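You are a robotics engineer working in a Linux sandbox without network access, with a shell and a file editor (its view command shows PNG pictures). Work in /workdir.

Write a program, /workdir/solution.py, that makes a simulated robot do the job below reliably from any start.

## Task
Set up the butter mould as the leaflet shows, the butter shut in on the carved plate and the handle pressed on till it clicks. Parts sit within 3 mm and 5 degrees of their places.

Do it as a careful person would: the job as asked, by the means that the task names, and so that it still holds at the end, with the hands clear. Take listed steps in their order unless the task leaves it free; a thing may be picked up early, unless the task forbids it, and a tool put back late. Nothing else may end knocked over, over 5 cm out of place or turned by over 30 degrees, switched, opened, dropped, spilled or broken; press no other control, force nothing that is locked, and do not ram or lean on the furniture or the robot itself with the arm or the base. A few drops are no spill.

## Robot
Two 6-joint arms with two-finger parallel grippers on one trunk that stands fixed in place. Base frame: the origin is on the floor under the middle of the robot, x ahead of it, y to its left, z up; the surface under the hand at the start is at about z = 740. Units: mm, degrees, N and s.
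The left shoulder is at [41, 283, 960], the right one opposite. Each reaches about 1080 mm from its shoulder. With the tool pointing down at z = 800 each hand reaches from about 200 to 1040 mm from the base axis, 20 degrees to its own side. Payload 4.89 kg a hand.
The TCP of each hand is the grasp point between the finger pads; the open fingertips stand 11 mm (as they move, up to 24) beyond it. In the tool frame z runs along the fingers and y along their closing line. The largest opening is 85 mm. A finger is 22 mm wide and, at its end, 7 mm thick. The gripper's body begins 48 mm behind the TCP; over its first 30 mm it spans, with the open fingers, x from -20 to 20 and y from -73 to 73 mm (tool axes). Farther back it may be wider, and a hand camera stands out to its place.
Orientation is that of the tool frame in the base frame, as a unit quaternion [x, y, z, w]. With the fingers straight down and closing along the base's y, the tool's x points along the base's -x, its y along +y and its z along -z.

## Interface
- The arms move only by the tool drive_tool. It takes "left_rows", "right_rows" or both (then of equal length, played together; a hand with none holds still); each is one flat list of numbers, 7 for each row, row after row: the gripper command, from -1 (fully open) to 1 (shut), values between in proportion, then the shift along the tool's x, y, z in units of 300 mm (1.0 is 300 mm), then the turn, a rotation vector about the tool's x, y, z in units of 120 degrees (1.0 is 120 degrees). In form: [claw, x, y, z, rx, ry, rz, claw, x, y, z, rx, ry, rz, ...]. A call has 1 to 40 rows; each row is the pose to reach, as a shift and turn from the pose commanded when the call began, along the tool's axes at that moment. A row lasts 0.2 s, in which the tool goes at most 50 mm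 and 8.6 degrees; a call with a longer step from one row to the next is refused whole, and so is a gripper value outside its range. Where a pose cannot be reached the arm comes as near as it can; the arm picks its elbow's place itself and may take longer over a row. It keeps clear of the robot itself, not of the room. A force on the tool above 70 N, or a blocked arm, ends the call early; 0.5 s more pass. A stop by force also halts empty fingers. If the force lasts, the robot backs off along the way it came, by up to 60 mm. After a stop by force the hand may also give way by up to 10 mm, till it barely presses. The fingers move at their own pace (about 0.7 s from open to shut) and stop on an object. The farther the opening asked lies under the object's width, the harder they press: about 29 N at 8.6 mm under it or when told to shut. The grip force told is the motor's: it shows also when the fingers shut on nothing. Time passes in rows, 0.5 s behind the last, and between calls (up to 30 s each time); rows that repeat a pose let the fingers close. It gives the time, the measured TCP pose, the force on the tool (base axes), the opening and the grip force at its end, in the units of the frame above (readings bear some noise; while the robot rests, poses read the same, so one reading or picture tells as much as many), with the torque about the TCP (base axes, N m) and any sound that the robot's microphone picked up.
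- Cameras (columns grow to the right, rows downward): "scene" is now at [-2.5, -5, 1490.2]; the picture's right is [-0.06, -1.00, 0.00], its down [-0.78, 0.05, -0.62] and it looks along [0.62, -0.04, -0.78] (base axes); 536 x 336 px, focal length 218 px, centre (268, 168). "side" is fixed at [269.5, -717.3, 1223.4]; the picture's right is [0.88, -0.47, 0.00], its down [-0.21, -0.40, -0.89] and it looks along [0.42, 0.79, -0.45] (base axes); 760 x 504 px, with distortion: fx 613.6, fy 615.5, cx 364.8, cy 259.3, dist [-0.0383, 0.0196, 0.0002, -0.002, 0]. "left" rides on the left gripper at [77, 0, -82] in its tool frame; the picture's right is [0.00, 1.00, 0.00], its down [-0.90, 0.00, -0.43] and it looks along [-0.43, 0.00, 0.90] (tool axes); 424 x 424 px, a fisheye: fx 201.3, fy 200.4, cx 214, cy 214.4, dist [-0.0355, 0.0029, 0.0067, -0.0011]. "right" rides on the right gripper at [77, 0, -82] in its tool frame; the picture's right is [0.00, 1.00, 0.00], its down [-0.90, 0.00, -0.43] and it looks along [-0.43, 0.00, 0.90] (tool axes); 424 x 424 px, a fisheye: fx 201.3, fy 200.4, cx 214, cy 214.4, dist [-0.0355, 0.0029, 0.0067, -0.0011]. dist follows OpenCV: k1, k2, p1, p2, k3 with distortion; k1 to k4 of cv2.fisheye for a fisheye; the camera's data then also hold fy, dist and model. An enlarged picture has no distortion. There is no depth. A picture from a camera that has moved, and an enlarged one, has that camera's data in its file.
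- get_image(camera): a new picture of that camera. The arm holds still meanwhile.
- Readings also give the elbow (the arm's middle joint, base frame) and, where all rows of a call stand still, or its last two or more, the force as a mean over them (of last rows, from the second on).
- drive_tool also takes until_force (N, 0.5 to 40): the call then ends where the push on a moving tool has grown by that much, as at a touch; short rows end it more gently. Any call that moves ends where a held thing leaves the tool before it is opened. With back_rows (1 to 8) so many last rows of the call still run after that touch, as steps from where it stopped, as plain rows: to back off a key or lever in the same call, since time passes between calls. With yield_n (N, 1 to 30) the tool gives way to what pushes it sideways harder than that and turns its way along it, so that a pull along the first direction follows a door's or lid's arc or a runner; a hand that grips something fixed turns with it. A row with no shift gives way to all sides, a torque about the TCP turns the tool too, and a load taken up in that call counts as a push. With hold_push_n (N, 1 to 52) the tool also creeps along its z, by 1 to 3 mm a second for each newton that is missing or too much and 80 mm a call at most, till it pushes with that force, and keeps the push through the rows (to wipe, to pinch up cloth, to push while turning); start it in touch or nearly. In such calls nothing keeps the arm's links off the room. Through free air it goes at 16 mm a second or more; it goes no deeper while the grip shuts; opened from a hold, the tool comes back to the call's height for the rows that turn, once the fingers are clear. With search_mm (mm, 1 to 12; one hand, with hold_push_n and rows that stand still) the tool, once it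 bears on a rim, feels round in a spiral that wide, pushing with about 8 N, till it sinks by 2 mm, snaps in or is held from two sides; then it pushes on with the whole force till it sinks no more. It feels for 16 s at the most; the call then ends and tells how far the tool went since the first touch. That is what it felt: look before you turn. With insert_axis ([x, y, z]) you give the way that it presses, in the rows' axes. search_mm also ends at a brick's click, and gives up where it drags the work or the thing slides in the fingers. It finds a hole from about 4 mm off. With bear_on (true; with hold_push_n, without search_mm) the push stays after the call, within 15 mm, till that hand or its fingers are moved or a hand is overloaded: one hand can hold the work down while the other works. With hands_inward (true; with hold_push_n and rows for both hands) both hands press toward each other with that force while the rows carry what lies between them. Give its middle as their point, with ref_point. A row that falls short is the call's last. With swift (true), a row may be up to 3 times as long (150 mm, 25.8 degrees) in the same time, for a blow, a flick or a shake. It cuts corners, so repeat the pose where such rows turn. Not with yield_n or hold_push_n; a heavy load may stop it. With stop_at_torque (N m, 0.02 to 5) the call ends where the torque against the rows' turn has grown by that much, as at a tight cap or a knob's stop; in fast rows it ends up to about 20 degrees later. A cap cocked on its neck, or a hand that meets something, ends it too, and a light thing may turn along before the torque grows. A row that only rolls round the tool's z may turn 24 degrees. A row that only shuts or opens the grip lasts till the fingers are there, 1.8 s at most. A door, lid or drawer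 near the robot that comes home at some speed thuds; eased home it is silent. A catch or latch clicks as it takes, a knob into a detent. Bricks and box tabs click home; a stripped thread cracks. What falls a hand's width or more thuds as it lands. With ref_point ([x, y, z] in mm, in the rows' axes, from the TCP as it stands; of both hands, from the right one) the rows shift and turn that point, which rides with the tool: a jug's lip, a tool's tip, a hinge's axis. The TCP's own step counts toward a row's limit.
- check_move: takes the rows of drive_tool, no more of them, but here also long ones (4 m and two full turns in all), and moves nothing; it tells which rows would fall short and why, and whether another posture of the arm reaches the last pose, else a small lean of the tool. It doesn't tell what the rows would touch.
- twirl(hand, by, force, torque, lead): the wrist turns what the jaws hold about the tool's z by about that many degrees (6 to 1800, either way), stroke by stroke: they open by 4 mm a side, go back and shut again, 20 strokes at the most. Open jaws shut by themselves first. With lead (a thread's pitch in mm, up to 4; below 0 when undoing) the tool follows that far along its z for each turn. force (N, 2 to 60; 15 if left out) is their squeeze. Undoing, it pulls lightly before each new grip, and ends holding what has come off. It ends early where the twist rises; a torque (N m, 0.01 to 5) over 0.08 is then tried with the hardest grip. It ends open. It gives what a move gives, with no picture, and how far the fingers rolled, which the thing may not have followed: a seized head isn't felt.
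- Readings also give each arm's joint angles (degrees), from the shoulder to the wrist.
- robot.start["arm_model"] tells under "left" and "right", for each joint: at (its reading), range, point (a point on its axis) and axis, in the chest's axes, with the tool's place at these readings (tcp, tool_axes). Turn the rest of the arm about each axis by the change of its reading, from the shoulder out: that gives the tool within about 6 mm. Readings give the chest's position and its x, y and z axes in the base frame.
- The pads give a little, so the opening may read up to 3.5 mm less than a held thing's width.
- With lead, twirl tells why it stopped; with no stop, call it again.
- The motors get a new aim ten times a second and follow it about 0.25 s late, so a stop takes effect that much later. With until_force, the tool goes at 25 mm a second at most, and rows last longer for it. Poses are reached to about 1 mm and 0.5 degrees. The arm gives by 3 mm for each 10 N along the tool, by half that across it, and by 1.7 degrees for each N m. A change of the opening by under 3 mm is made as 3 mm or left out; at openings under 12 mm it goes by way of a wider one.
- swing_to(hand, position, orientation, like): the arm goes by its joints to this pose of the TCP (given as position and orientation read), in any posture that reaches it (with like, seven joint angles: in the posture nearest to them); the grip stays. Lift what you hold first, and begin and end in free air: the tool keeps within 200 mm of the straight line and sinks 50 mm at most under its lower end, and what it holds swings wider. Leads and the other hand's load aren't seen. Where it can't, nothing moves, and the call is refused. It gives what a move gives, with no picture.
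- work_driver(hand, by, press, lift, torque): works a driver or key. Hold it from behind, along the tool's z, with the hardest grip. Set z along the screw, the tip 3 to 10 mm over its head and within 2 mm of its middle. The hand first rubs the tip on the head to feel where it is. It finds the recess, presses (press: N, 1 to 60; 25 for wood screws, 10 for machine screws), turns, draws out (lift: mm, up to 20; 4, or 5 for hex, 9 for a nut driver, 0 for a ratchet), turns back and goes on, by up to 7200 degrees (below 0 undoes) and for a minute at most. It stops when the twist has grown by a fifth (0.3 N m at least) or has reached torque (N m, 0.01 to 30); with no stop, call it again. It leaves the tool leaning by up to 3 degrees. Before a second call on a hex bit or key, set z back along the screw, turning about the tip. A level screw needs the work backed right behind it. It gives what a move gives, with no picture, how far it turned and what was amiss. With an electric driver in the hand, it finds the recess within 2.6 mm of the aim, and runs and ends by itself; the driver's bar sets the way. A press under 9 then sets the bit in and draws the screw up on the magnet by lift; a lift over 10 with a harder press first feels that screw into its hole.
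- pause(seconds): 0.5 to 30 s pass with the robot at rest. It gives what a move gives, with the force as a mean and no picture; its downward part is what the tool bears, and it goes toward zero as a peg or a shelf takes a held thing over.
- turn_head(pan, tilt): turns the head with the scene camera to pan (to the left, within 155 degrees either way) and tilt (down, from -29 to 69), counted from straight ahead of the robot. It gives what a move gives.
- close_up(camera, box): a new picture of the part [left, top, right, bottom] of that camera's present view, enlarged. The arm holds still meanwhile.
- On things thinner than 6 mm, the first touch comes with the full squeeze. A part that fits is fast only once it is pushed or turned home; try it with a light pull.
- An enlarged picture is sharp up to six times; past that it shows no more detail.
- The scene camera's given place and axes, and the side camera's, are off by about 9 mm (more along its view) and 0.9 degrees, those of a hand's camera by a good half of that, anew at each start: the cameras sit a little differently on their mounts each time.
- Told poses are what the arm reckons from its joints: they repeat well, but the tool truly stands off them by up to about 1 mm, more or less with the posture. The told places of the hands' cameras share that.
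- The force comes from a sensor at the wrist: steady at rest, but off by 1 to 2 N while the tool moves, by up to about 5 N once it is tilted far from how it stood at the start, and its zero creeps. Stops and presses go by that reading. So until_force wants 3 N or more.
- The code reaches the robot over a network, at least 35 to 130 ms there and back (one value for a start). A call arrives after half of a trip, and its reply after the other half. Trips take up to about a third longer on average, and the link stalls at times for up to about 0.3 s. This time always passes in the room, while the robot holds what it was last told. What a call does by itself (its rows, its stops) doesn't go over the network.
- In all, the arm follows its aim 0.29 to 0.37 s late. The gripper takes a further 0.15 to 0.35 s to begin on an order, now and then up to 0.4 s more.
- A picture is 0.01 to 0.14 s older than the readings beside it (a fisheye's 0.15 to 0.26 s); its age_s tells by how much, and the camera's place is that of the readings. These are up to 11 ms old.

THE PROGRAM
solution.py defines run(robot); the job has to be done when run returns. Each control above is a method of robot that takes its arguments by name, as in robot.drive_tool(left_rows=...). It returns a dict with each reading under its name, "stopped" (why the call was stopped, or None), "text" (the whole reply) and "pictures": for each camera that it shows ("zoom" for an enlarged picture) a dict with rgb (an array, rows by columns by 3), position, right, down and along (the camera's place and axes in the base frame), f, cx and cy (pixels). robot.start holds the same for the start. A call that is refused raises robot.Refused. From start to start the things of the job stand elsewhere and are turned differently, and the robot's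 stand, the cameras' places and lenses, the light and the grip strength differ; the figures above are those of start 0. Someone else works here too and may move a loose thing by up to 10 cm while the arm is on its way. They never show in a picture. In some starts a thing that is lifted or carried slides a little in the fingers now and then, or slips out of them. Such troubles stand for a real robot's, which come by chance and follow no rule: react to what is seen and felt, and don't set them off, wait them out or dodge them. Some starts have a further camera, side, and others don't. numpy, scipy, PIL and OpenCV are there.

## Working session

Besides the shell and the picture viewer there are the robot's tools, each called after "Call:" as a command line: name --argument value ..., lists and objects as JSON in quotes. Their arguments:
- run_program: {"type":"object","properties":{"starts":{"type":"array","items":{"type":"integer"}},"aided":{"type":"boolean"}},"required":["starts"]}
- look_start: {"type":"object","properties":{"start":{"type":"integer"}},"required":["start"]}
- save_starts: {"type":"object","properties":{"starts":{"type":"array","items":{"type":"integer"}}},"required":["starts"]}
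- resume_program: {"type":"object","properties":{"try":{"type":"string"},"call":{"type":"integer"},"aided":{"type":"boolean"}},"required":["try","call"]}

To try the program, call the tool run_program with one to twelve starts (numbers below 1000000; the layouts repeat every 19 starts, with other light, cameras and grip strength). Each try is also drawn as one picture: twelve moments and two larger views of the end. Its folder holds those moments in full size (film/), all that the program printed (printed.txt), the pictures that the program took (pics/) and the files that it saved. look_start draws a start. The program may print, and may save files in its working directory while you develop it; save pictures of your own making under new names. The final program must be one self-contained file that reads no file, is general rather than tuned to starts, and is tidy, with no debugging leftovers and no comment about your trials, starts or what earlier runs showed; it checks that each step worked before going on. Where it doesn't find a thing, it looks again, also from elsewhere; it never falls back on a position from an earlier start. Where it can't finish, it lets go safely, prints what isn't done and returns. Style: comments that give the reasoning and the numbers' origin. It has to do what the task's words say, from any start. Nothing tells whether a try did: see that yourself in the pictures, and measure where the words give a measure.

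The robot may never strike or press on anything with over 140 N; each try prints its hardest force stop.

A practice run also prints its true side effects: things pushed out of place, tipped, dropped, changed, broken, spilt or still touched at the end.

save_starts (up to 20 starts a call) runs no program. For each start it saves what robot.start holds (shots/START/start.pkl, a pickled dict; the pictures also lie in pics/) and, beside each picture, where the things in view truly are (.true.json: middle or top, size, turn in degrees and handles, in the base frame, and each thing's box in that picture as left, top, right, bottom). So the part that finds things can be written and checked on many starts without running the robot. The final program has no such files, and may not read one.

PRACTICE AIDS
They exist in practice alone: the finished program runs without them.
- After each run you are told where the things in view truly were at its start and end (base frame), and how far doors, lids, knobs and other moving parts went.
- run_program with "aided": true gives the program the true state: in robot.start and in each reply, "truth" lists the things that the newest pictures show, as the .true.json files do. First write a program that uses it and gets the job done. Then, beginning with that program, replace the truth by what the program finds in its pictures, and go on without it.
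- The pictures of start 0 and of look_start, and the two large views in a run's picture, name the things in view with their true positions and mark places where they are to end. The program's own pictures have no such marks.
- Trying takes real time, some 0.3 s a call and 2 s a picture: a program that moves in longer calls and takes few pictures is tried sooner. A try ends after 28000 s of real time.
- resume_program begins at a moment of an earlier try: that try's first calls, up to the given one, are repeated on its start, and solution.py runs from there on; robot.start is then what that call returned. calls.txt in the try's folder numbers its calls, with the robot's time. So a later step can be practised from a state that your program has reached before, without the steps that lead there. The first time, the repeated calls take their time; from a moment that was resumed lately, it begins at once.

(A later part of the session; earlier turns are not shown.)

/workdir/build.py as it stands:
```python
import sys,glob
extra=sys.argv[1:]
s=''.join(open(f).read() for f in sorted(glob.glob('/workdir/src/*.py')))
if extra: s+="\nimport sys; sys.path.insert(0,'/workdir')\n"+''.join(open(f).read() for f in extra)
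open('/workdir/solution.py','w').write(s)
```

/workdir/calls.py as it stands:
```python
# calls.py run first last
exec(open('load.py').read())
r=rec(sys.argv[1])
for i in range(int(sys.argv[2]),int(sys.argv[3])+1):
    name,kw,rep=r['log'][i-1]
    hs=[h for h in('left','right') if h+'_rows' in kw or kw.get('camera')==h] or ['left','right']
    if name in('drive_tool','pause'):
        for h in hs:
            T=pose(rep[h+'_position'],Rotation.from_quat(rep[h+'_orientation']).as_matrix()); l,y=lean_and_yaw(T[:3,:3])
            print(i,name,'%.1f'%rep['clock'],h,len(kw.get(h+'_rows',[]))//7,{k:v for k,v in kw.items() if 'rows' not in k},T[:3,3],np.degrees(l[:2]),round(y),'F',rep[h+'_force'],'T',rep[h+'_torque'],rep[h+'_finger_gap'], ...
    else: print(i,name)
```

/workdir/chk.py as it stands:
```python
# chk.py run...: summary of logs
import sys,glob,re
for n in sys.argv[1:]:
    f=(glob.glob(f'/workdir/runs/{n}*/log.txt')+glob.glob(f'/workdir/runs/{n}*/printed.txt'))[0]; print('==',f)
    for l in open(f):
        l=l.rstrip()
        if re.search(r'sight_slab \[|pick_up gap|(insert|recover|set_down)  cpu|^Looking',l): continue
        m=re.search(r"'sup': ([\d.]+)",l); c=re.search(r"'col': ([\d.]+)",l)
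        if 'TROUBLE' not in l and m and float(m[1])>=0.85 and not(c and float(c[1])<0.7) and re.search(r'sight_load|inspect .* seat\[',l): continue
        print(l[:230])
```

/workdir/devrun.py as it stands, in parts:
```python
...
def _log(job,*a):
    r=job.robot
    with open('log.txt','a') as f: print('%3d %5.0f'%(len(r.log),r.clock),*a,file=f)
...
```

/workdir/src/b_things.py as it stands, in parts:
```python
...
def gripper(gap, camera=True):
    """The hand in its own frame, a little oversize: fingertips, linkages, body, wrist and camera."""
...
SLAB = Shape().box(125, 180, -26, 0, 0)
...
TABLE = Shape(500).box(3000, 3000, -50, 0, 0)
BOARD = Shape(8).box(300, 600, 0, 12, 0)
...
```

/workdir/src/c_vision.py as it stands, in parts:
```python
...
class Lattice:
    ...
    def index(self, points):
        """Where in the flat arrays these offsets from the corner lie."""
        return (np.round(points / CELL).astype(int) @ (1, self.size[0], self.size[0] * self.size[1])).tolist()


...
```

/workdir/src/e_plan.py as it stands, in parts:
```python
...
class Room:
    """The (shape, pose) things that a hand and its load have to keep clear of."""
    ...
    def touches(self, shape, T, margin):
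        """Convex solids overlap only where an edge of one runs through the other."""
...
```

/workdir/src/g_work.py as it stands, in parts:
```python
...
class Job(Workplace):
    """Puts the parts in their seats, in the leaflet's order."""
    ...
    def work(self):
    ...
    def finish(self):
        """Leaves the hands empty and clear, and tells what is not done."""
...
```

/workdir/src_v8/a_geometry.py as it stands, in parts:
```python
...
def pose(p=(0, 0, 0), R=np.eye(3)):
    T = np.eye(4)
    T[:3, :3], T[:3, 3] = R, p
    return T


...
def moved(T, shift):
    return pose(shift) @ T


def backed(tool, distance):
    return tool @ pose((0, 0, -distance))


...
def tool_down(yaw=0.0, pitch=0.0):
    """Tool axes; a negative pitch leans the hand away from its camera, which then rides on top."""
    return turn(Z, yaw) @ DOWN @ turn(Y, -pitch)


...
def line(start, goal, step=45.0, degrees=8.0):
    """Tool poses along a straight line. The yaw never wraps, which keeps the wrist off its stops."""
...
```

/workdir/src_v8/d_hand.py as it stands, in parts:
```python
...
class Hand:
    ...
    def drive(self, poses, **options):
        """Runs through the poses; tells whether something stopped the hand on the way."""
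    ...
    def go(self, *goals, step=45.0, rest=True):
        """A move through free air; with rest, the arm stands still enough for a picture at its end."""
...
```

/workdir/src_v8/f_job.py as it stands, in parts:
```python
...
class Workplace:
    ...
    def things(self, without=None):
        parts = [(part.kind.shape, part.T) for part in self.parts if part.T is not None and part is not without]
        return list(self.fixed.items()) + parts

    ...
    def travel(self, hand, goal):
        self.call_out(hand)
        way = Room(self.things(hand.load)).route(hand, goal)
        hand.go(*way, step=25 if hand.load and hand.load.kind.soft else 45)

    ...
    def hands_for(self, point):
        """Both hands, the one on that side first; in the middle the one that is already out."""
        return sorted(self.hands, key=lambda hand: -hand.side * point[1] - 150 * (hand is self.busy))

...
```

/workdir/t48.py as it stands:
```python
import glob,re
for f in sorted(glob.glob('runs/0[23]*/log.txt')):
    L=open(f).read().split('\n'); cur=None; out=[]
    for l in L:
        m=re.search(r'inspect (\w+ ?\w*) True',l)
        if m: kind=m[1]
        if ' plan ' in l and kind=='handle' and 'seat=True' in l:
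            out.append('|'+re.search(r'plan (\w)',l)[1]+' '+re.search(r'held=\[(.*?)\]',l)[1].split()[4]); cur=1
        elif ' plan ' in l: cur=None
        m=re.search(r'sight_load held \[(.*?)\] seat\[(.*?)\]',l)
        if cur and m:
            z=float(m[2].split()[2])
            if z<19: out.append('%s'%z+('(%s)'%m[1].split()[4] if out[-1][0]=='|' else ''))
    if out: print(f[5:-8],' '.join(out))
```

Call:
run_program --starts '[97,116,104,106,108,99]'

```text
start 97: the program ran to its end; ended at 641 s after 313 calls; force stops 0; side effects: none; picture: runs/041_start97/film.png
truly, at the start (base frame, mm): carved plate middle [696.0, -134.0, 761.0], turned 168.0 degrees; long mould side middle [745.0, 250.0, 786.0], turned -90.0 degrees; short mould end middle [870.0, 250.0, 780.0], turned -90.0 degrees; long mould side middle [805.0, 250.0, 786.0], turned -90.0 degrees; short mould end middle [930.0, 250.0, 780.0], turned -90.0 degrees; cold butter pat middle [834.0, -92.0, 769.0], turned 14.0 degrees; mould presser middle [951.0, -215.0, 771.0], turned 180.0 degrees; presser handle middle [895.0, 13.0, 773.0], turned -144.0 degrees; grooved marble slab middle [785.0, 50.0, 765.0], turned -90.0 degrees; butter board middle [835.0, 50.0, 752.0], turned -90.0 degrees
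truly, at the end (base frame, mm): carved plate middle [785.0, 50.0, 779.0], turned 90.0 degrees; long mould side middle [756.0, 50.0, 800.0], turned -90.0 degrees; short mould end middle [785.0, -1.0, 806.0], turned 180.0 degrees; long mould side middle [814.0, 50.0, 800.0], turned -90.0 degrees; short mould end middle [785.0, 101.0, 806.0], turned 180.0 degrees; cold butter pat middle [784.0, 49.0, 805.0], turned 90.0 degrees; mould presser middle [785.0, 50.0, 841.0], turned -90.0 degrees; presser handle middle [785.0, 50.0, 865.0], turned -141.0 degrees
truly, parts that move: linen top drawer slides from 0 (shut) to 230 (open) mm: 0 at the start, 0 to 0 on the way, 0 at the end; linen second drawer slides from 0 (shut) to 230 (open) mm: -0 at the start, -0 to -0 on the way, -0 at the end
Looking again, as the butter is no longer where it was.
The mould is set up and the handle has clicked.

start 116: the program ran to its end; ended at 645 s after 309 calls; force stops 0; side effects: none; picture: runs/041_start116/film.png
truly, at the start (base frame, mm): carved plate middle [696.0, -134.0, 761.0], turned 168.0 degrees; long mould side middle [745.0, 250.0, 786.0], turned -90.0 degrees; short mould end middle [870.0, 250.0, 780.0], turned -90.0 degrees; long mould side middle [805.0, 250.0, 786.0], turned -90.0 degrees; short mould end middle [930.0, 250.0, 780.0], turned -90.0 degrees; cold butter pat middle [834.0, -92.0, 769.0], turned 14.0 degrees; mould presser middle [951.0, -215.0, 771.0], turned 180.0 degrees; presser handle middle [895.0, 13.0, 773.0], turned -144.0 degrees
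truly, at the end (base frame, mm): carved plate middle [786.0, 50.0, 779.0], turned 90.0 degrees; long mould side middle [756.0, 50.0, 800.0], turned -90.0 degrees; short mould end middle [785.0, -2.0, 806.0], turned -180.0 degrees; long mould side middle [814.0, 50.0, 800.0], turned -90.0 degrees; short mould end middle [785.0, 101.0, 806.0], turned -180.0 degrees; cold butter pat middle [786.0, 48.0, 805.0], turned 90.0 degrees; mould presser middle [785.0, 51.0, 841.0], turned -90.0 degrees; presser handle middle [785.0, 51.0, 865.0], turned -148.0 degrees
truly, parts that move: linen top drawer slides from 0 (shut) to 230 (open) mm: 0 at the start, 0 to 0 on the way, 0 at the end; linen second drawer slides from 0 (shut) to 230 (open) mm: -0 at the start, -0 to -0 on the way, -0 at the end
Looking again, as the carved plate is no longer where it was.
The mould is set up and the handle has clicked.

start 104: the program ran to its end; ended at 535 s after 291 calls; force stops 0; side effects: none; picture: runs/041_start104/film.png
truly, at the start (base frame, mm): carved plate middle [511.0, -63.0, 755.0], turned 45.0 degrees; long mould side middle [595.0, 250.0, 786.0], turned -90.0 degrees; short mould end middle [720.0, 250.0, 780.0], turned -90.0 degrees; long mould side middle [655.0, 250.0, 786.0], turned -90.0 degrees; short mould end middle [780.0, 250.0, 780.0], turned -90.0 degrees; cold butter pat middle [568.0, -169.0, 769.0], turned -173.0 degrees; mould presser middle [764.0, -218.0, 771.0], turned 68.0 degrees; presser handle middle [611.0, -89.0, 773.0], turned -31.0 degrees; grooved marble slab middle [635.0, 50.0, 765.0], turned -90.0 degrees; butter board middle [685.0, 50.0, 752.0], turned -90.0 degrees
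truly, at the end (base frame, mm): carved plate middle [635.0, 50.0, 779.0], turned 90.0 degrees; long mould side middle [606.0, 50.0, 800.0], turned -90.0 degrees; short mould end middle [635.0, -1.0, 806.0], turned 0.0 degrees; long mould side middle [664.0, 50.0, 800.0], turned -90.0 degrees; short mould end middle [635.0, 100.0, 806.0], turned 0.0 degrees; cold butter pat middle [634.0, 50.0, 805.0], turned -90.0 degrees; mould presser middle [635.0, 50.0, 841.0], turned 90.0 degrees; presser handle middle [635.0, 50.0, 865.0], turned -8.0 degrees
truly, parts that move: linen top drawer slides from 0 (shut) to 230 (open) mm: 0 at the start, 0 to 0 on the way, 0 at the end; linen second drawer slides from 0 (shut) to 230 (open) mm: -0 at the start, -0 to -0 on the way, -0 at the end
The mould is set up and the handle has clicked.

start 106: the program ran to its end; ended at 645 s after 306 calls; force stops 0; side effects: none; picture: runs/041_start106/film.png
truly, at the start (base frame, mm): carved plate middle [594.0, -232.0, 761.0], turned -18.0 degrees; long mould side middle [595.0, 250.0, 786.0], turned -90.0 degrees; short mould end middle [720.0, 250.0, 780.0], turned -90.0 degrees; long mould side middle [655.0, 250.0, 786.0], turned -90.0 degrees; short mould end middle [780.0, 250.0, 780.0], turned -90.0 degrees; cold butter pat middle [730.0, -100.0, 769.0], turned 170.0 degrees; mould presser middle [758.0, -214.0, 771.0], turned 28.0 degrees; presser handle middle [826.0, -47.0, 773.0], turned -34.0 degrees; grooved marble slab middle [635.0, 50.0, 765.0], turned -90.0 degrees; linen top drawer middle [834.0, -565.0, 754.0], slid to 0.0 (shut 0.0, open 230.0); butter board middle [685.0, 50.0, 752.0], turned -90.0 degrees
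truly, at the end (base frame, mm): carved plate middle [635.0, 50.0, 779.0], turned -90.0 degrees; long mould side middle [606.0, 50.0, 800.0], turned -90.0 degrees; short mould end middle [635.0, -2.0, 806.0], turned -180.0 degrees; long mould side middle [664.0, 50.0, 800.0], turned -90.0 degrees; short mould end middle [635.0, 101.0, 806.0], turned -180.0 degrees; cold butter pat middle [634.0, 51.0, 805.0], turned 90.0 degrees; mould presser middle [635.0, 51.0, 841.0], turned 90.0 degrees; presser handle middle [635.0, 51.0, 865.0], turned -36.0 degrees
truly, parts that move: linen top drawer slides from 0 (shut) to 230 (open) mm: 0 at the start, 0 to 0 on the way, 0 at the end; linen second drawer slides from 0 (shut) to 230 (open) mm: -0 at the start, -0 to -0 on the way, -0 at the end
Looking again, as the short end slipped out of the fingers.
The mould is set up and the handle has clicked.

start 108: the program ran to its end; ended at 549 s after 288 calls; force stops 0; side effects: none; picture: runs/041_start108/film.png
truly, at the start (base frame, mm): carved plate middle [916.0, -208.0, 761.0], turned 125.0 degrees; long mould side middle [745.0, 200.0, 786.0], turned -90.0 degrees; short mould end middle [870.0, 200.0, 780.0], turned -90.0 degrees; long mould side middle [805.0, 200.0, 786.0], turned -90.0 degrees; short mould end middle [930.0, 200.0, 780.0], turned -90.0 degrees; cold butter pat middle [788.0, -168.0, 769.0], turned -152.0 degrees; mould presser middle [921.0, 22.0, 771.0], turned -109.0 degrees; presser handle middle [548.0, -165.0, 758.0], turned -104.0 degrees; grooved marble slab middle [785.0, 0.0, 765.0], turned -90.0 degrees; butter board middle [835.0, 0.0, 752.0], turned -90.0 degrees
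truly, at the end (base frame, mm): carved plate middle [785.0, 0.0, 779.0], turned 90.0 degrees; long mould side middle [756.0, 0.0, 800.0], turned -90.0 degrees; short mould end middle [785.0, -51.0, 806.0], turned 0.0 degrees; long mould side middle [814.0, 0.0, 800.0], turned -90.0 degrees; short mould end middle [785.0, 51.0, 806.0], turned 180.0 degrees; cold butter pat middle [786.0, 0.0, 805.0], turned -90.0 degrees; mould presser middle [785.0, -1.0, 841.0], turned -90.0 degrees; presser handle middle [785.0, -1.0, 865.0], turned -161.0 degrees
The mould is set up and the handle has clicked.

start 99: the program ran to its end; ended at 529 s after 284 calls; force stops 0; side effects: none; picture: runs/041_start99/film.png
truly, at the start (base frame, mm): carved plate middle [754.0, -50.0, 761.0], turned 12.0 degrees; long mould side middle [695.0, 300.0, 786.0], turned -90.0 degrees; short mould end middle [820.0, 300.0, 780.0], turned -90.0 degrees; long mould side middle [755.0, 300.0, 786.0], turned -90.0 degrees; short mould end middle [880.0, 300.0, 780.0], turned -90.0 degrees; cold butter pat middle [608.0, -107.0, 764.0], turned -74.0 degrees; mould presser middle [857.0, 22.0, 771.0], turned -90.0 degrees; presser handle middle [949.0, 205.0, 761.0], turned -137.0 degrees; grooved marble slab middle [735.0, 100.0, 765.0], turned -90.0 degrees
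truly, at the end (base frame, mm): carved plate middle [735.0, 100.0, 779.0], turned 90.0 degrees; long mould side middle [706.0, 100.0, 800.0], turned -90.0 degrees; short mould end middle [735.0, 49.0, 806.0], turned -180.0 degrees; long mould side middle [764.0, 100.0, 800.0], turned -90.0 degrees; short mould end middle [735.0, 151.0, 806.0], turned 0.0 degrees; cold butter pat middle [734.0, 99.0, 805.0], turned -90.0 degrees; mould presser middle [734.0, 99.0, 841.0], turned -90.0 degrees; presser handle middle [734.0, 99.0, 865.0], turned -141.0 degrees
The mould is set up and the handle has clicked.
```

```bash
cd /workdir; python3 t48.py | tail -6; for s in 97 116 104 106 108 99; do python3 chk.py 041_start$s | grep -E "==|TROUBLE|search|shove|take_stock|seat=False|astray \['[a-r]" | cut -c1-220; done; grep -h "plan.*w=12" -A12 runs/041_start97/log.txt | cut -c1-170
```

```text
038_start94 |l 30.0 |l -18.0 12.4(-17.4) 2.5
039_start100 |l -6.0 1.2(-5.7)
039_start103 |r -18.0 2.0(-16.7)
039_start109 |l 24.0 15.3(20.0) 14.6 15.3 13.3 15.4 13.3 |l 6.0 13.6(4.9) 13.0 11.0 15.2 14.1 12.2 |r -6.0 0.8(-4.7)
039_start113 |l 30.0 11.7(27.9) 11.8 13.8 13.7 12.4 12.1 |l 6.0 12.1(5.0) 1.2
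039_start98 |r 6.0 13.5(5.1) 3.2
== /workdir/runs/041_start97/log.txt
 35    71 take_stock board [50.0 -0.6 -38.1 -0.0 -0.0 0.1] leaflet [297.0 56.9 -38.0 0.0 0.0 4.0] carved plate[696.8 -132.8 761.7 0.1 0.8 167.4] butter[834.0 -91.9 769.4 -0.1 -0.3 13.9] presser[950.5 -215.3 770.8 0.1 0.1
186   374 pick_up TROUBLE the butter is no longer where it was {'sup': 0.0, 'col': 0.1, 'rgb': '0.10 0.19 -0.33 -0.06 -1.14 -0.84'}
194   389 search butter cpu 4
200   407 search butter[914.2 -99.1 769.9 -180.0 -0.4 12.8] cpu 8
== /workdir/runs/041_start116/log.txt
 35    71 take_stock board [49.8 0.5 -38.1 0.0 0.0 0.1] leaflet [294.9 59.8 -38.0 0.0 0.0 3.0] carved plate[696.6 -133.9 760.7 0.3 0.9 167.5] butter[834.3 -92.2 769.8 -0.3 -0.4 14.2] presser[951.3 -215.2 770.7 0.4 -0.1 1
 43   119 pick_up TROUBLE the carved plate is no longer where it was {'sup': 0.25, 'col': 0.33, 'rgb': '0.16 0.34 -0.38 -0.12 -1.38 -0.50'}
 49   128 search carved plate cpu 14
 55   155 search carved plate[766.5 -158.2 761.5 0.8 0.3 167.8] cpu 8
== /workdir/runs/041_start104/log.txt
 35    68 take_stock board [50.2 0.0 -38.1 -0.0 0.0 -0.0] leaflet [259.0 23.5 -38.0 0.0 0.0 10.0] carved plate[511.3 -63.1 754.8 -9.9 -10.1 44.7] butter[568.2 -168.7 768.5 0.3 -0.2 7.5] presser[764.3 -218.4 769.6 1.6 0.4
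== /workdir/runs/041_start106/log.txt
 35    70 take_stock board [50.5 0.3 -38.0 -0.0 0.0 -0.2] leaflet [286.6 86.9 -38.0 0.0 0.0 -2.0] carved plate[593.8 -232.2 759.7 -0.6 0.2 -17.8] butter[729.7 -100.2 768.8 0.8 -1.3 -9.9] presser[757.6 -214.5 771.1 -0.6 -
 68   157 search long side[656.4 250.3 786.6 -1.0 -0.2 89.2] cpu 16
 95   221 search long side[596.0 250.4 785.9 -0.6 0.3 89.2] cpu 16
128   297 pick_up TROUBLE the short end slipped out of the fingers {'sup': 0.91, 'col': 1.0, 'rgb': '0.38 0.40 -0.49 -0.45 -0.83 -0.59'}
137   314 search short end[722.1 249.6 779.2 -0.6 0.1 89.3] cpu 16
== /workdir/runs/041_start108/log.txt
 35    70 take_stock board [50.1 -0.5 -38.1 0.0 -0.0 0.1] leaflet [259.4 27.0 -38.0 0.0 0.0 -4.0] carved plate[915.9 -208.6 761.2 -0.2 0.3 124.7] butter[787.9 -168.4 769.3 -0.1 -0.1 27.9] presser[921.0 21.3 771.3 0.1 -0.
== /workdir/runs/041_start99/log.txt
 35    68 take_stock board [50.3 0.4 -38.0 -0.0 -0.0 0.1] leaflet [282.6 -86.8 -38.0 0.0 0.0 2.0] carved plate[753.6 -49.8 761.2 0.8 -0.8 11.2] butter[607.5 -107.0 764.8 23.8 1.5 -73.4] presser[857.7 22.2 769.7 -1.0 -0.9
247   508 plan right seat=True up=[0. 0. 1.] roll=0 w=12 open=36 lean=6 yaw=-46 held=[-0.0 -0.0 29.9 175.7 4.2 -45.2] cpu 4
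253   528 sight_load held [0.2 -0.2 30.1 176.7 3.8 -45.0] [950.5 -214.5 800.6 0.8 0.6 179.5] {'col': 0.93, 'sup': 0.91, 'rgb': '0.15 0.26 -0.41 -0.30 -0.85 -0.32'} F -1.2
253   528 pick_up gap 11.9 33.6 N cpu 4
255   536 sight_load held [-0.2 -0.6 30.3 174.3 4.0 -45.1] seat[-0.1 -1.5 34.7 -2.7 -0.2 179.9] {'col': 0.92, 'sup': 0.97, 'rgb': '0.16 0.23 -0.36 -0.28 -0.79 -0.15'} F -
256   536 sight_slab [0.1 -0.2 0.2 0.0 -0.0 -0.0] {'sup': 0.99} cpu 0
258   539 sight_load held [-0.2 -0.5 30.1 173.7 4.1 -45.1] seat[0.4 -0.3 18.3 -0.3 -0.1 -179.8] {'col': 0.92, 'sup': 0.96, 'rgb': '0.16 0.22 -0.36 -0.27 -0.83 -0.19'} F -
259   539 sight_slab [0.3 -0.2 0.1 0.0 0.0 -0.0] {'sup': 1.0} cpu 0
262   544 sight_load held [-0.0 -0.7 30.3 174.6 4.6 -44.7] seat[0.3 -0.2 0.0 1.1 -0.5 179.7] {'col': 0.92, 'sup': 0.91, 'rgb': '0.16 0.24 -0.38 -0.28 -1.05 -0.18'} F -0.5
263   544 sight_slab [0.1 -0.2 0.0 0.0 -0.0 -0.0] {'sup': 1.0} cpu 0
265   548 insert  cpu 4
269   555 sight_slab [0.3 0.4 0.3 -0.0 0.0 -0.1] {'sup': 0.89} cpu 0
269   555 inspect presser True seat[0.2 0.1 -0.9 0.5 0.4 179.5] {'sup': 0.89} cpu 0
274   568 inspect handle True [895.0 12.7 773.8 0.1 0.1 87.5] {'sup': 0.98, 'col': 0.99, 'rgb': '0.31 0.43 -0.48 -0.26 -1.08 -0.63'} cpu 1
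```

View /workdir/runs/041_start116/film.png

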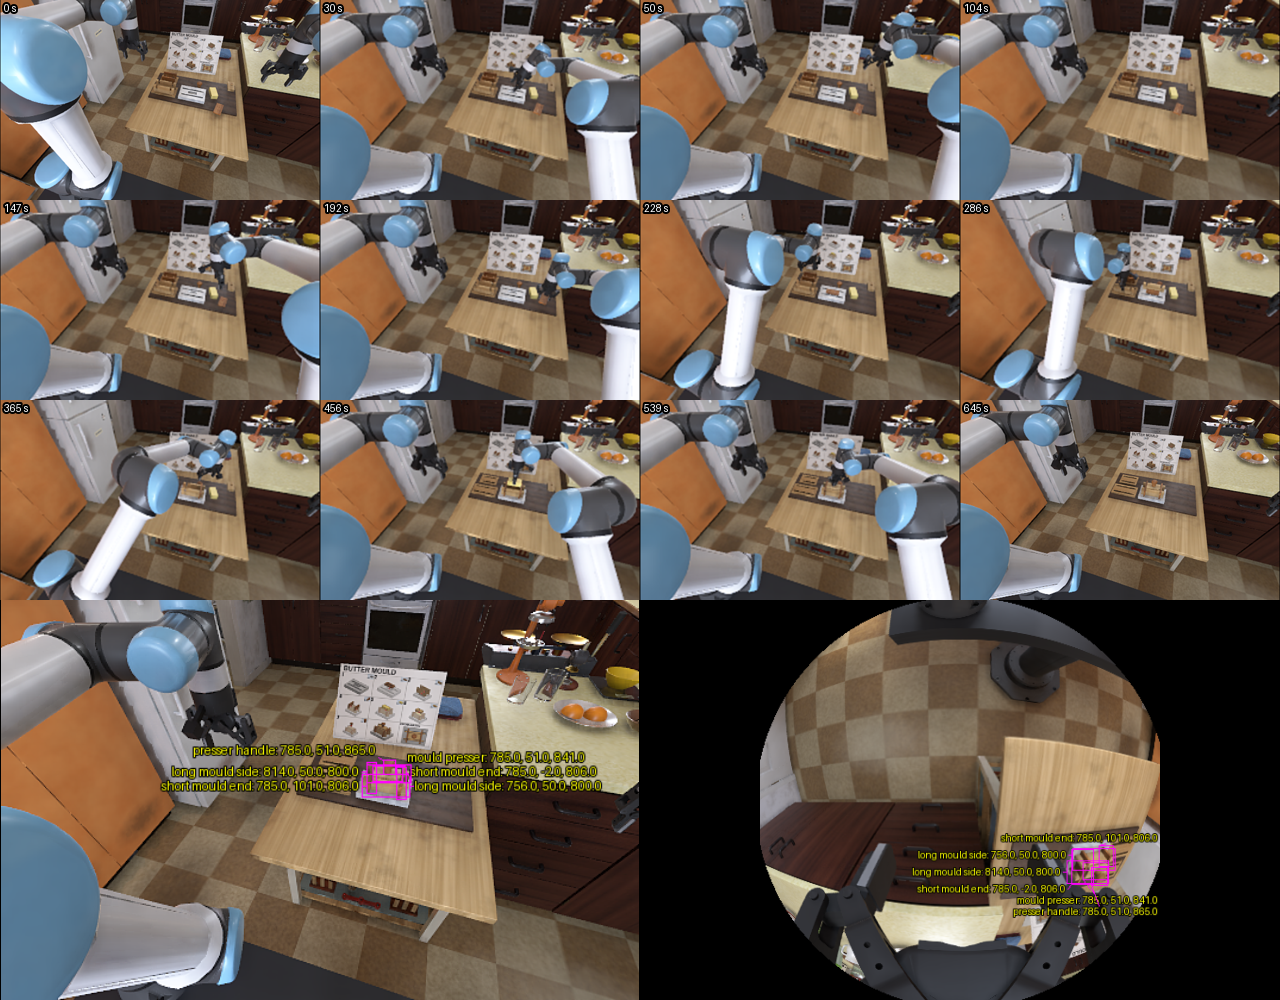

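```bash
cd /workdir && cat exp9.py
```

```text
# forced slips: each listed part is dropped once somewhere on its way
LIMIT=14
DROP=globals().get('DROP',[1,2,3,4]); UPTO=globals().get('UPTO',5)
_drive=Hand.drive; ARMED={}; RNG=[]
def drive(self,poses,**options):
    part=self.load; j=JOB[0]
    if part and not options and j.parts.index(part) in DROP and self.robot.tag.endswith('insert') and ARMED.get(id(part),0)==0 and len(poses)>6:
        ARMED[id(part)]=1
        poses=(line(self.aim,poses[0])+poses[1:])[:-2]
        k=int(RNG[0].integers(0,max(1,len(poses)-1))); poses=poses[:k+3]
        n=next((i for i,T in enumerate(poses[:36]) if apart(self.aim,T)[1]>150),36)
        poses=poses[:n]; k=min(k,len(poses)-2)
        asked=self.asked; early=max(0,k-1)
        rows=self.rows(poses[:early]); self.asked=min(85,self.width+12); rows+=self.rows(poses[early:]+poses[-1:]*2)
        self.load=None; self.aim=poses[-1]; self.read(self.robot.drive_tool(**{self.name+'_rows':rows})); self.at_rest=False
        self.grip(asked); part.T=self.pose@self.held
        _log(j,'   FORCED DROP',part.kind.name,k,fmt(part.T))
        raise Trouble(f"the {part.kind.name} slipped out of the fingers")
    return _drive(self,poses,**options)
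Hand.drive=drive
def job(robot):
    j=Job(robot); RNG.append(np.random.default_rng(int(abs(robot.start['left_position'][0]*10+robot.start['right_position'][1]*10))))
    if UPTO>=8: return _run(robot)
    try:
        for h in j.hands: j.park(h)
        j.find_slab(); j.take_stock()
        for part in j.parts[:UPTO]: j.put_in(part)
        for wall in j.astray(): j.put_in(wall)
    except Trouble as t: print('Stopping',t)
    j.finish()
```

```bash
cd /workdir && cat > exp11.py <<'EOF'
# pushes the slab without telling the job
LIMIT=14
def push_slab(j,rng):
    others=[t for t in j.things() if t[0] not in (SLAB,BOARD,TABLE) and np.linalg.norm((t[1]-j.slab)[:2,3])>60]
    room=Room(j.things())
    for _ in range(200):
        k=rng.integers(4); way=j.slab[:3,:3]@[X,-X,Y,-Y][k]; half=[62.5,62.5,90,90][k]; d=rng.uniform(35,70); off=rng.uniform(-9,9)
        if any(Room(others).touches(SLAB,moved(j.slab,s*d*way),4) for s in (.3,.6,1,1.15)): continue
        tip=j.slab[:3,3]-(half+22)*way+off*np.cross(Z,way)-16*Z
        start=pose(tip+24*Z,tool_down(0 if k<2 else 90))
        if any(room.touches(gripper(0),backed(start,b),2) for b in (0,25,50)): continue
        h=j.hands_for(tip)[0]; h.asked=0; j.travel(h,backed(start,60)); h.go(start,step=15)
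        h.drive(line(start,moved(start,(d+11)*way),5)); h.drive(line(h.aim,moved(h.aim,-12*way),10)); h.drive(line(h.aim,backed(h.aim,120)))
        _log(j,'PUSHED',way*d,off); return
    _log(j,'NO PUSH')
def job(robot):
    j=Job(robot); rng=np.random.default_rng(int(abs(robot.start['left_position'][0]*10+robot.start['right_position'][1]*10)))
    when=[0,int(rng.choice([1,3,5,6]))]
    put=j.put_in
    def put_in(part):
        i=j.parts.index(part)
        if i in when: when.remove(i); push_slab(j,rng)
        put(part)
    j.put_in=put_in
    try: j.work()
    except Trouble as t: print('Stopping',t)
    j.finish()
EOF
python3 build.py devrun.py exp11.py
```

```text
(no output)
```

Call:
run_program --starts '[95,101,102,105,107]'

```text
start 95: the program ran to its end; ended at 1123 s after 698 calls; force stops 0; side effects: mould butter broken; mould butter is still touched; picture: runs/042_start95/film.png
truly, at the start (base frame, mm): carved plate middle [576.0, -236.0, 761.0], turned -107.0 degrees; long mould side middle [545.0, 150.0, 786.0], turned -90.0 degrees; short mould end middle [670.0, 150.0, 780.0], turned -90.0 degrees; long mould side middle [605.0, 150.0, 786.0], turned -90.0 degrees; short mould end middle [730.0, 150.0, 780.0], turned -90.0 degrees; cold butter pat middle [447.0, -267.0, 757.0], turned -90.0 degrees; mould presser middle [728.0, -9.0, 771.0], turned -129.0 degrees; presser handle middle [693.0, -252.0, 773.0], turned -82.0 degrees; grooved marble slab middle [585.0, -50.0, 765.0], turned -90.0 degrees; butter board middle [635.0, -50.0, 752.0], turned -90.0 degrees
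truly, at the end (base frame, mm): carved plate middle [493.0, -48.0, 777.0], turned -91.0 degrees; long mould side middle [463.0, -49.0, 797.0], turned -91.0 degrees; short mould end middle [492.0, -100.0, 804.0], turned -1.0 degrees; long mould side middle [521.0, -49.0, 800.0], turned -91.0 degrees; short mould end middle [493.0, 2.0, 804.0], turned 179.0 degrees; cold butter pat middle [448.0, -267.0, 757.0], turned -91.0 degrees; mould presser middle [727.0, -9.0, 771.0], turned -129.0 degrees; presser handle middle [692.0, -252.0, 773.0], turned -82.0 degrees; grooved marble slab middle [494.0, -49.0, 763.0], turned -91.0 degrees; butter board middle [634.0, -50.0, 752.0], turned -90.0 degrees; pastry board middle [630.0, -50.0, 534.0], turned -90.0 degrees; gingerbread roof panel middle [757.0, -298.0, 544.0], turned 0.0 degrees
Looking again, as the carved plate did not go into its seat.
Looking again, as the carved plate did not go into its seat.
Looking again, as the carved plate did not go into its seat.
Looking again, as the carved plate did not go into its seat.
Looking again, as the carved plate slipped out of the fingers.
Looking again, as the carved plate did not go into its seat.
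Looking again, as the carved plate did not go into its seat.
Looking again, as the slab is not where it was.
Looking again, as the slab is not where it was.
Looking again, as the fingers did not close on the butter as they should.
Looking again, as the fingers did not close on the butter as they should.
ENOUGH

start 101: the program ran to its end; ended at 963 s after 481 calls; force stops 0; side effects: none; picture: runs/042_start101/film.png
truly, at the start (base frame, mm): carved plate middle [607.0, -226.0, 761.0], turned -52.0 degrees; long mould side middle [645.0, 250.0, 786.0], turned -90.0 degrees; short mould end middle [770.0, 250.0, 780.0], turned -90.0 degrees; long mould side middle [705.0, 250.0, 786.0], turned -90.0 degrees; short mould end middle [830.0, 250.0, 780.0], turned -90.0 degrees; cold butter pat middle [715.0, -135.0, 769.0], turned -90.0 degrees; mould presser middle [833.0, -40.0, 771.0], turned -98.0 degrees; presser handle middle [829.0, 50.0, 773.0], turned 12.0 degrees; grooved marble slab middle [685.0, 50.0, 765.0], turned -90.0 degrees; butter board middle [735.0, 50.0, 752.0], turned -90.0 degrees
truly, at the end (base frame, mm): carved plate middle [574.0, 48.0, 776.0], turned -89.0 degrees; long mould side middle [644.0, 250.0, 786.0], turned -90.0 degrees; short mould end middle [769.0, 250.0, 780.0], turned -90.0 degrees; long mould side middle [597.0, 48.0, 801.0], turned 91.0 degrees; short mould end middle [829.0, 250.0, 780.0], turned -90.0 degrees; cold butter pat middle [714.0, -135.0, 769.0], turned -90.0 degrees; mould presser middle [832.0, -40.0, 771.0], turned -98.0 degrees; presser handle middle [828.0, 50.0, 773.0], turned 12.0 degrees
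truly, parts that move: linen top drawer slides from 0 (shut) to 230 (open) mm: 0 at the start, 0 to 0 on the way, 0 at the end
Looking again, as the slab is not where it was.
Looking again, as the slab is not where it was.
Looking again, as the slab is not where it was.
Stopping the long side could not be put in its seat
Not done: the long side is not in its seat; the long side is not in its seat; the short end is not in its seat; the short end is not in its seat; the butter is not in its seat; the presser is not in its seat; the handle is not in its seat; the handle is not pressed on.

start 102: the program ran to its end; ended at 627 s after 327 calls; force stops 0; side effects: none; picture: runs/042_start102/film.png
truly, at the start (base frame, mm): carved plate middle [749.0, -22.0, 761.0], turned 99.0 degrees; long mould side middle [595.0, 150.0, 786.0], turned -90.0 degrees; short mould end middle [720.0, 150.0, 780.0], turned -90.0 degrees; long mould side middle [655.0, 150.0, 786.0], turned -90.0 degrees; short mould end middle [780.0, 150.0, 780.0], turned -90.0 degrees; cold butter pat middle [492.0, -209.0, 757.0], turned 94.0 degrees; mould presser middle [560.0, -327.0, 771.0], turned 50.0 degrees; presser handle middle [665.0, -235.0, 773.0], turned -34.0 degrees; grooved marble slab middle [635.0, -50.0, 765.0], turned -90.0 degrees; butter board middle [685.0, -50.0, 752.0], turned -90.0 degrees
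truly, at the end (base frame, mm): carved plate middle [695.0, -54.0, 779.0], turned 85.0 degrees; long mould side middle [666.0, -52.0, 800.0], turned -95.0 degrees; short mould end middle [691.0, -105.0, 806.0], turned -5.0 degrees; long mould side middle [724.0, -57.0, 800.0], turned -95.0 degrees; short mould end middle [699.0, -4.0, 806.0], turned 175.0 degrees; cold butter pat middle [695.0, -54.0, 805.0], turned 85.0 degrees; mould presser middle [696.0, -54.0, 841.0], turned 85.0 degrees; presser handle middle [696.0, -54.0, 865.0], turned -41.0 degrees
truly, parts that move: linen top drawer slides from 0 (shut) to 230 (open) mm: 0 at the start, 0 to 0 on the way, 0 at the end
Looking again, as the slab is not where it was.
The mould is set up and the handle has clicked.

start 105: the program ran to its end; ended at 363 s after 156 calls; force stops 0; side effects: none; picture: runs/042_start105/film.png
truly, at the start (base frame, mm): carved plate middle [536.0, -217.0, 761.0], turned 23.0 degrees; long mould side middle [545.0, 250.0, 786.0], turned -90.0 degrees; short mould end middle [670.0, 250.0, 780.0], turned -90.0 degrees; long mould side middle [605.0, 250.0, 786.0], turned -90.0 degrees; short mould end middle [730.0, 250.0, 780.0], turned -90.0 degrees; cold butter pat middle [637.0, -155.0, 769.0], turned -79.0 degrees; mould presser middle [456.0, -73.0, 766.0], turned -66.0 degrees; presser handle middle [777.0, -175.0, 773.0], turned 6.0 degrees; grooved marble slab middle [585.0, 50.0, 765.0], turned -90.0 degrees; butter board middle [635.0, 50.0, 752.0], turned -90.0 degrees; butter mould leaflet middle [951.0, 6.0, 873.0], turned -80.0 degrees
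truly, at the end (base frame, mm): carved plate middle [399.0, 368.0, 749.0], turned 1.0 degrees; long mould side middle [546.0, 250.0, 786.0], turned -90.0 degrees; short mould end middle [671.0, 250.0, 780.0], turned -90.0 degrees; long mould side middle [606.0, 250.0, 786.0], turned -90.0 degrees; short mould end middle [731.0, 250.0, 780.0], turned -90.0 degrees; cold butter pat middle [638.0, -155.0, 769.0], turned -79.0 degrees; mould presser middle [456.0, -73.0, 766.0], turned -66.0 degrees; presser handle middle [778.0, -175.0, 773.0], turned 6.0 degrees; butter board middle [636.0, 50.0, 752.0], turned -90.0 degrees; grooved marble slab middle [637.0, 49.0, 765.0], turned -91.0 degrees
truly, parts that move: linen top drawer slides from 0 (shut) to 230 (open) mm: 0 at the start, 0 to 0 on the way, 0 at the end
Looking again, as the slab is not where it was.
Looking again, as the carved plate is no longer where it was.
Looking again, as the right hand could not get to its place.
Looking again, as the right hand could not get to its place.
Looking again, as the right hand could not get to its place.
Looking again, as the right hand could not get to its place.
Looking again, as the right hand could not get to its place.
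Looking again, as the right hand could not get to its place.
Looking again, as the right hand could not get to its place.
Looking again, as the right hand could not get to its place.
Looking again, as the right hand could not get to its place.
Looking again, as the right hand could not get to its place.
ENOUGH

start 107: the program ran to its end; ended at 1035 s after 627 calls; force stops 0; side effects: none; picture: runs/042_start107/film.png
truly, at the start (base frame, mm): carved plate middle [631.0, -181.0, 761.0], turned 66.0 degrees; long mould side middle [645.0, 250.0, 786.0], turned -90.0 degrees; short mould end middle [770.0, 250.0, 780.0], turned -90.0 degrees; long mould side middle [705.0, 250.0, 786.0], turned -90.0 degrees; short mould end middle [830.0, 250.0, 780.0], turned -90.0 degrees; cold butter pat middle [731.0, -138.0, 769.0], turned 12.0 degrees; mould presser middle [853.0, -156.0, 771.0], turned -29.0 degrees; presser handle middle [572.0, 182.0, 761.0], turned -140.0 degrees; grooved marble slab middle [685.0, 50.0, 765.0], turned -90.0 degrees; butter board middle [735.0, 50.0, 752.0], turned -90.0 degrees
truly, at the end (base frame, mm): carved plate middle [786.0, 52.0, 779.0], turned -88.0 degrees; long mould side middle [757.0, 52.0, 800.0], turned -89.0 degrees; short mould end middle [787.0, 2.0, 806.0], turned -179.0 degrees; long mould side middle [815.0, 53.0, 800.0], turned -88.0 degrees; short mould end middle [785.0, 104.0, 806.0], turned -179.0 degrees; cold butter pat middle [785.0, 54.0, 805.0], turned -89.0 degrees; mould presser middle [786.0, 52.0, 841.0], turned -89.0 degrees; presser handle middle [786.0, 52.0, 865.0], turned -144.0 degrees
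truly, parts that move: linen top drawer slides from 0 (shut) to 230 (open) mm: 0 at the start, 0 to 0 on the way, 0 at the end
Looking again, as the slab is not where it was.
Looking again, as the butter did not go into its seat.
Looking again, as the butter did not go into its seat.
Looking again, as the butter did not go into its seat.
Looking again, as the butter did not go into its seat.
Looking again, as the slab is not where it was.
The mould is set up and the handle has clicked.
```

```bash
cd /workdir && grep -h sight_slab runs/03[1-9]*/log.txt runs/04[01]*/log.txt | grep -o "'sup': [0-9.]*" | cut -d' ' -f2 | sort -n | awk '{a[NR]=$1} END{print NR; for(i=1;i<=25;i++) printf "%s ",a[i]; print a[int(NR*0.05)],a[int(NR*.2)]}'; cat runs/042_start105/log.txt | sed -e "s/'rgb': '[^']*'//" | cut -c1-190 | tail -n +4 | head -40;  python3 calls.py 042_start105 64 100 | cut -c1-260
```

```text
1997
0.46 0.47 0.48 0.48 0.55 0.57 0.59 0.62 0.66 0.67 0.69 0.7 0.71 0.73 0.73 0.74 0.74 0.75 0.77 0.77 0.78 0.8 0.8 0.82 0.82 0.94 1.0
 40   113 PUSHED [53.87 -0.04  0.  ] 5.603473352938085
 45   123 inspect carved plate True [536.7 -217.8 761.4 -0.7 -0.6 23.5] {'sup': 0.92, 'col': 0.99, } cpu 0
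 46   123 plan right seat=True up=[0. 0. 1.] roll=0 w=46 open=70 lean=1 yaw=23 held=[0.0 0.0 23.6 180.0 0.0 180.0] cpu 4
 52   137 sight_load held [-0.2 0.1 23.8 -179.9 -0.4 -179.8] [535.9 -217.5 791.7 -0.4 0.4 23.3] {'col': 0.65, 'sup': 1.0, } F -0.8 sq 20.9 cpu 1
 52   137 pick_up gap 46.4 20.9 N cpu 1
 54   142 sight_load held [-0.3 0.3 23.9 -179.7 -0.4 -179.8] seat[0.2 -0.4 29.2 0.4 0.1 -0.0] {'col': 0.9, 'sup': 1.0, } F -0.6 sq 21.2 cpu 1
 55   142 sight_slab TROUBLE the slab is not where it was {'sup': 0.31}
 55   142 insert TROUBLE the slab is not where it was {'sup': 0.31}
   [58] stopped in row 21 (right hand): the held thing left the tool
 58   152 set_down TROUBLE the carved plate slipped out of the fingers {'sup': 0.31}
 60   155 recover  cpu 2
 66   166 follow_slab [585.7 48.8 779.2 0.0 -0.0 -0.0] cpu 1
 73   183 search carved plate[385.7 272.0 748.4 -0.4 -0.3 -0.5] cpu 6
 82   213 inspect carved plate True [385.7 272.0 748.9 -0.2 -0.0 -0.6] {'sup': 0.95, 'col': 0.99, } cpu 1
 83   213 plan left seat=True up=[0. 0. 1.] roll=0 w=46 open=70 lean=0 yaw=-1 held=[0.0 0.0 23.6 180.0 0.0 180.0] cpu 1
 85   219 pick_up TROUBLE the carved plate is no longer where it was {'sup': 0.04, 'col': 0.0, }
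 87   222 recover  cpu 0
 93   234 follow_slab [636.3 48.9 779.2 0.0 -0.0 -1.0] cpu 1
 98   247 search carved plate cpu 5
 98   247 inspect carved plate False None {'sup': 0.0, 'col': 0.0, } cpu 6
105   270 search carved plate[397.6 369.3 748.2 -3.3 -0.2 0.7] cpu 8
113   298 inspect carved plate True [398.1 369.1 749.4 -0.1 0.1 0.8] {'sup': 0.88, 'col': 0.99, } cpu 1
117   305 plan right seat=True up=[0. 0. 1.] roll=0 w=46 open=70 lean=0 yaw=1 held=[-9.0 0.0 23.6 180.0 0.0 180.0] cpu 2
123   318 sight_load held [-8.3 0.0 24.2 -179.9 0.2 -179.8] [398.3 369.8 778.5 -0.2 -0.1 0.6] {'col': 0.65, 'sup': 1.0, } F -0.5 sq 21.2 cpu 1
123   318 pick_up gap 46.4 21.2 N cpu 1
124   321 insert TROUBLE the right hand could not get to its place {'col': 0.65, 'sup': 1.0, }
128   333 recover  cpu 0
129   334 follow_slab TROUBLE the right hand could not get to its place {'col': 0.65, 'sup': 1.0, }
131   337 recover  cpu 0
132   338 follow_slab TROUBLE the right hand could not get to its place {'col': 0.65, 'sup': 1.0, }
134   340 recover  cpu 0
135   341 follow_slab TROUBLE the right hand could not get to its place {'col': 0.65, 'sup': 1.0, }
137   343 recover  cpu 0
138   344 follow_slab TROUBLE the right hand could not get to its place {'col': 0.65, 'sup': 1.0, }
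140   346 recover  cpu 0
141   347 follow_slab TROUBLE the right hand could not get to its place {'col': 0.65, 'sup': 1.0, }
143   349 recover  cpu 0
144   350 follow_slab TROUBLE the right hand could not get to its place {'col': 0.65, 'sup': 1.0, }
146   352 recover  cpu 0
147   353 follow_slab TROUBLE the right hand could not get to its place {'col': 0.65, 'sup': 1.0, }
64 close_up
65 drive_tool 166.5 right 15 {} [ 569.5  -24.4 1044.7] [14.78 -3.57] 75 F [-0.4, -0.1, 0.0] T [0.01, -0.04, -0.02] 85.1 0.1 
66 close_up
67 drive_tool 170.9 right 15 {} [ 448.6 -400.1 1100.4] [ 0.11 -0.11] 0 F [0.4, 0.3, 0.0] T [-0.04, 0.08, -0.02] 85.1 0.0 
68 drive_tool 174.8 left 15 {} [368.7 320.4 974.6] [-14.5  -3.8] -75 F [0.9, 0.8, 0.7] T [-0.09, 0.11, -0.04] 85.1 0.1 
69 close_up
70 drive_tool 178.8 left 15 {} [331.3 266.  974.3] [ -0.23 -14.82] 0 F [-0.3, 0.6, 0.5] T [-0.08, -0.01, -0.01] 85.1 0.0 
71 close_up
72 drive_tool 182.8 left 15 {} [374.6 215.9 974.2] [14.64 -3.97] 75 F [-1.4, -0.2, -0.5] T [0.05, -0.17, -0.05] 85.1 0.0 
73 close_up
74 drive_tool 194.3 left 22 {} [382.2 270.8 875.7] [-13.1   -3.74] -68 F [0.4, 0.3, 1.0] T [-0.04, 0.07, -0.01] 85.1 0.0 
75 drive_tool 195.9 left 4 {} [381.9 273.3 871. ] [-14.55  -4.02] -75 F [0.4, 0.2, 0.6] T [-0.02, 0.04, -0.01] 85.1 0.0 
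76 close_up
77 drive_tool 200.1 left 15 {} [ 450.1  400.2 1099.6] [0.11 0.23] 0 F [-0.9, -0.2, -0.6] T [0.03, -0.12, 0.0] 85.1 0.0 
78 drive_tool 204.8 right 19 {} [385.1 268.2 872.9] [ -0.11 -15.06] 0 F [0.2, 0.0, 0.2] T [0.0, 0.03, -0.03] 85.1 0.1 
79 close_up
80 drive_tool 209.6 right 19 {} [ 449.6 -400.3 1101. ] [ 0.11 -0.  ] 0 F [-0.2, 0.1, -0.1] T [-0.03, 0.0, -0.02] 85.1 0.1 
81 drive_tool 213.4 left 15 {} [388.2 269.1 871.1] [14.42 -3.7 ] 75 F [-0.6, -0.1, 0.1] T [0.04, -0.06, -0.01] 85.1 0.0 
82 close_up
83 check_move
84 drive_tool 218.9 left 15 {} [386.2 271.9 822.2] [-0.23 -0.11] -1 F [-0.2, 0.9, 0.7] T [-0.11, -0.03, 0.01] 70.4 0.0 
85 close_up
86 drive_tool 220.6 left 1 {} [386.2 271.9 822.2] [-0.23 -0.11] -1 F [0.1, 0.6, 0.4] T [-0.07, 0.02, 0.01] 84.4 0.0 
87 drive_tool 222.3 left 4 {} [386.2 272.  873. ] [-0.23 -0.11] -1 F [-0.3, 0.3, -0.4] T [-0.02, -0.04, -0.01] 84.4 0.0 
88 drive_tool 226.2 left 15 {} [ 563.   121.5 1040.7] [-14.66  -3.84] -75 F [0.3, 1.0, 0.2] T [-0.14, 0.05, -0.03] 84.4 0.0 
89 close_up
90 drive_tool 230.2 left 15 {} [ 509.7   45.7 1040.5] [ -0.03 -15.06] 0 F [-0.3, 0.8, 0.7] T [-0.1, 0.01, -0.03] 84.4 0.1 
91 close_up
92 drive_tool 234.2 left 15 {} [ 568.4  -24.6 1040.4] [14.72 -4.04] 75 F [-0.7, 0.3, 0.1] T [-0.02, -0.09, -0.04] 84.4 0.0 
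93 close_up
94 drive_tool 238.7 left 15 {} [ 450.8  400.  1100.3] [-0.34  0.  ] 0 F [-0.5, 0.0, 0.0] T [0.0, -0.1, -0.02] 84.4 0.1 
95 drive_tool 243.4 right 19 {} [378.8 268.2 873.5] [ -8.58 -12.01] -35 F [0.3, 0.1, 0.9] T [-0.03, 0.07, -0.03] 85.1 0.0 
96 close_up
97 drive_tool 247.2 right 14 {} [387.1 268.1 876.4] [  8.68 -12.56] 35 F [-0.3, -0.2, -0.3] T [0.02, -0.05, -0.03] 85.1 0.1 
98 close_up
99 drive_tool 257.8 right 19 {} [ 450.  -399.4 1102.4] [-0.11 -0.11] 0 F [0.0, 0.3, 0.0] T [-0.06, 0.01, -0.01] 85.1 0.1 
100 drive_tool 261.6 left 15 {} [369.4 324.8 974.2] [-14.48  -3.97] -75 F [0.5, 0.7, 0.6] T [-0.07, 0.06, -0.01] 84.4 0.1 
```

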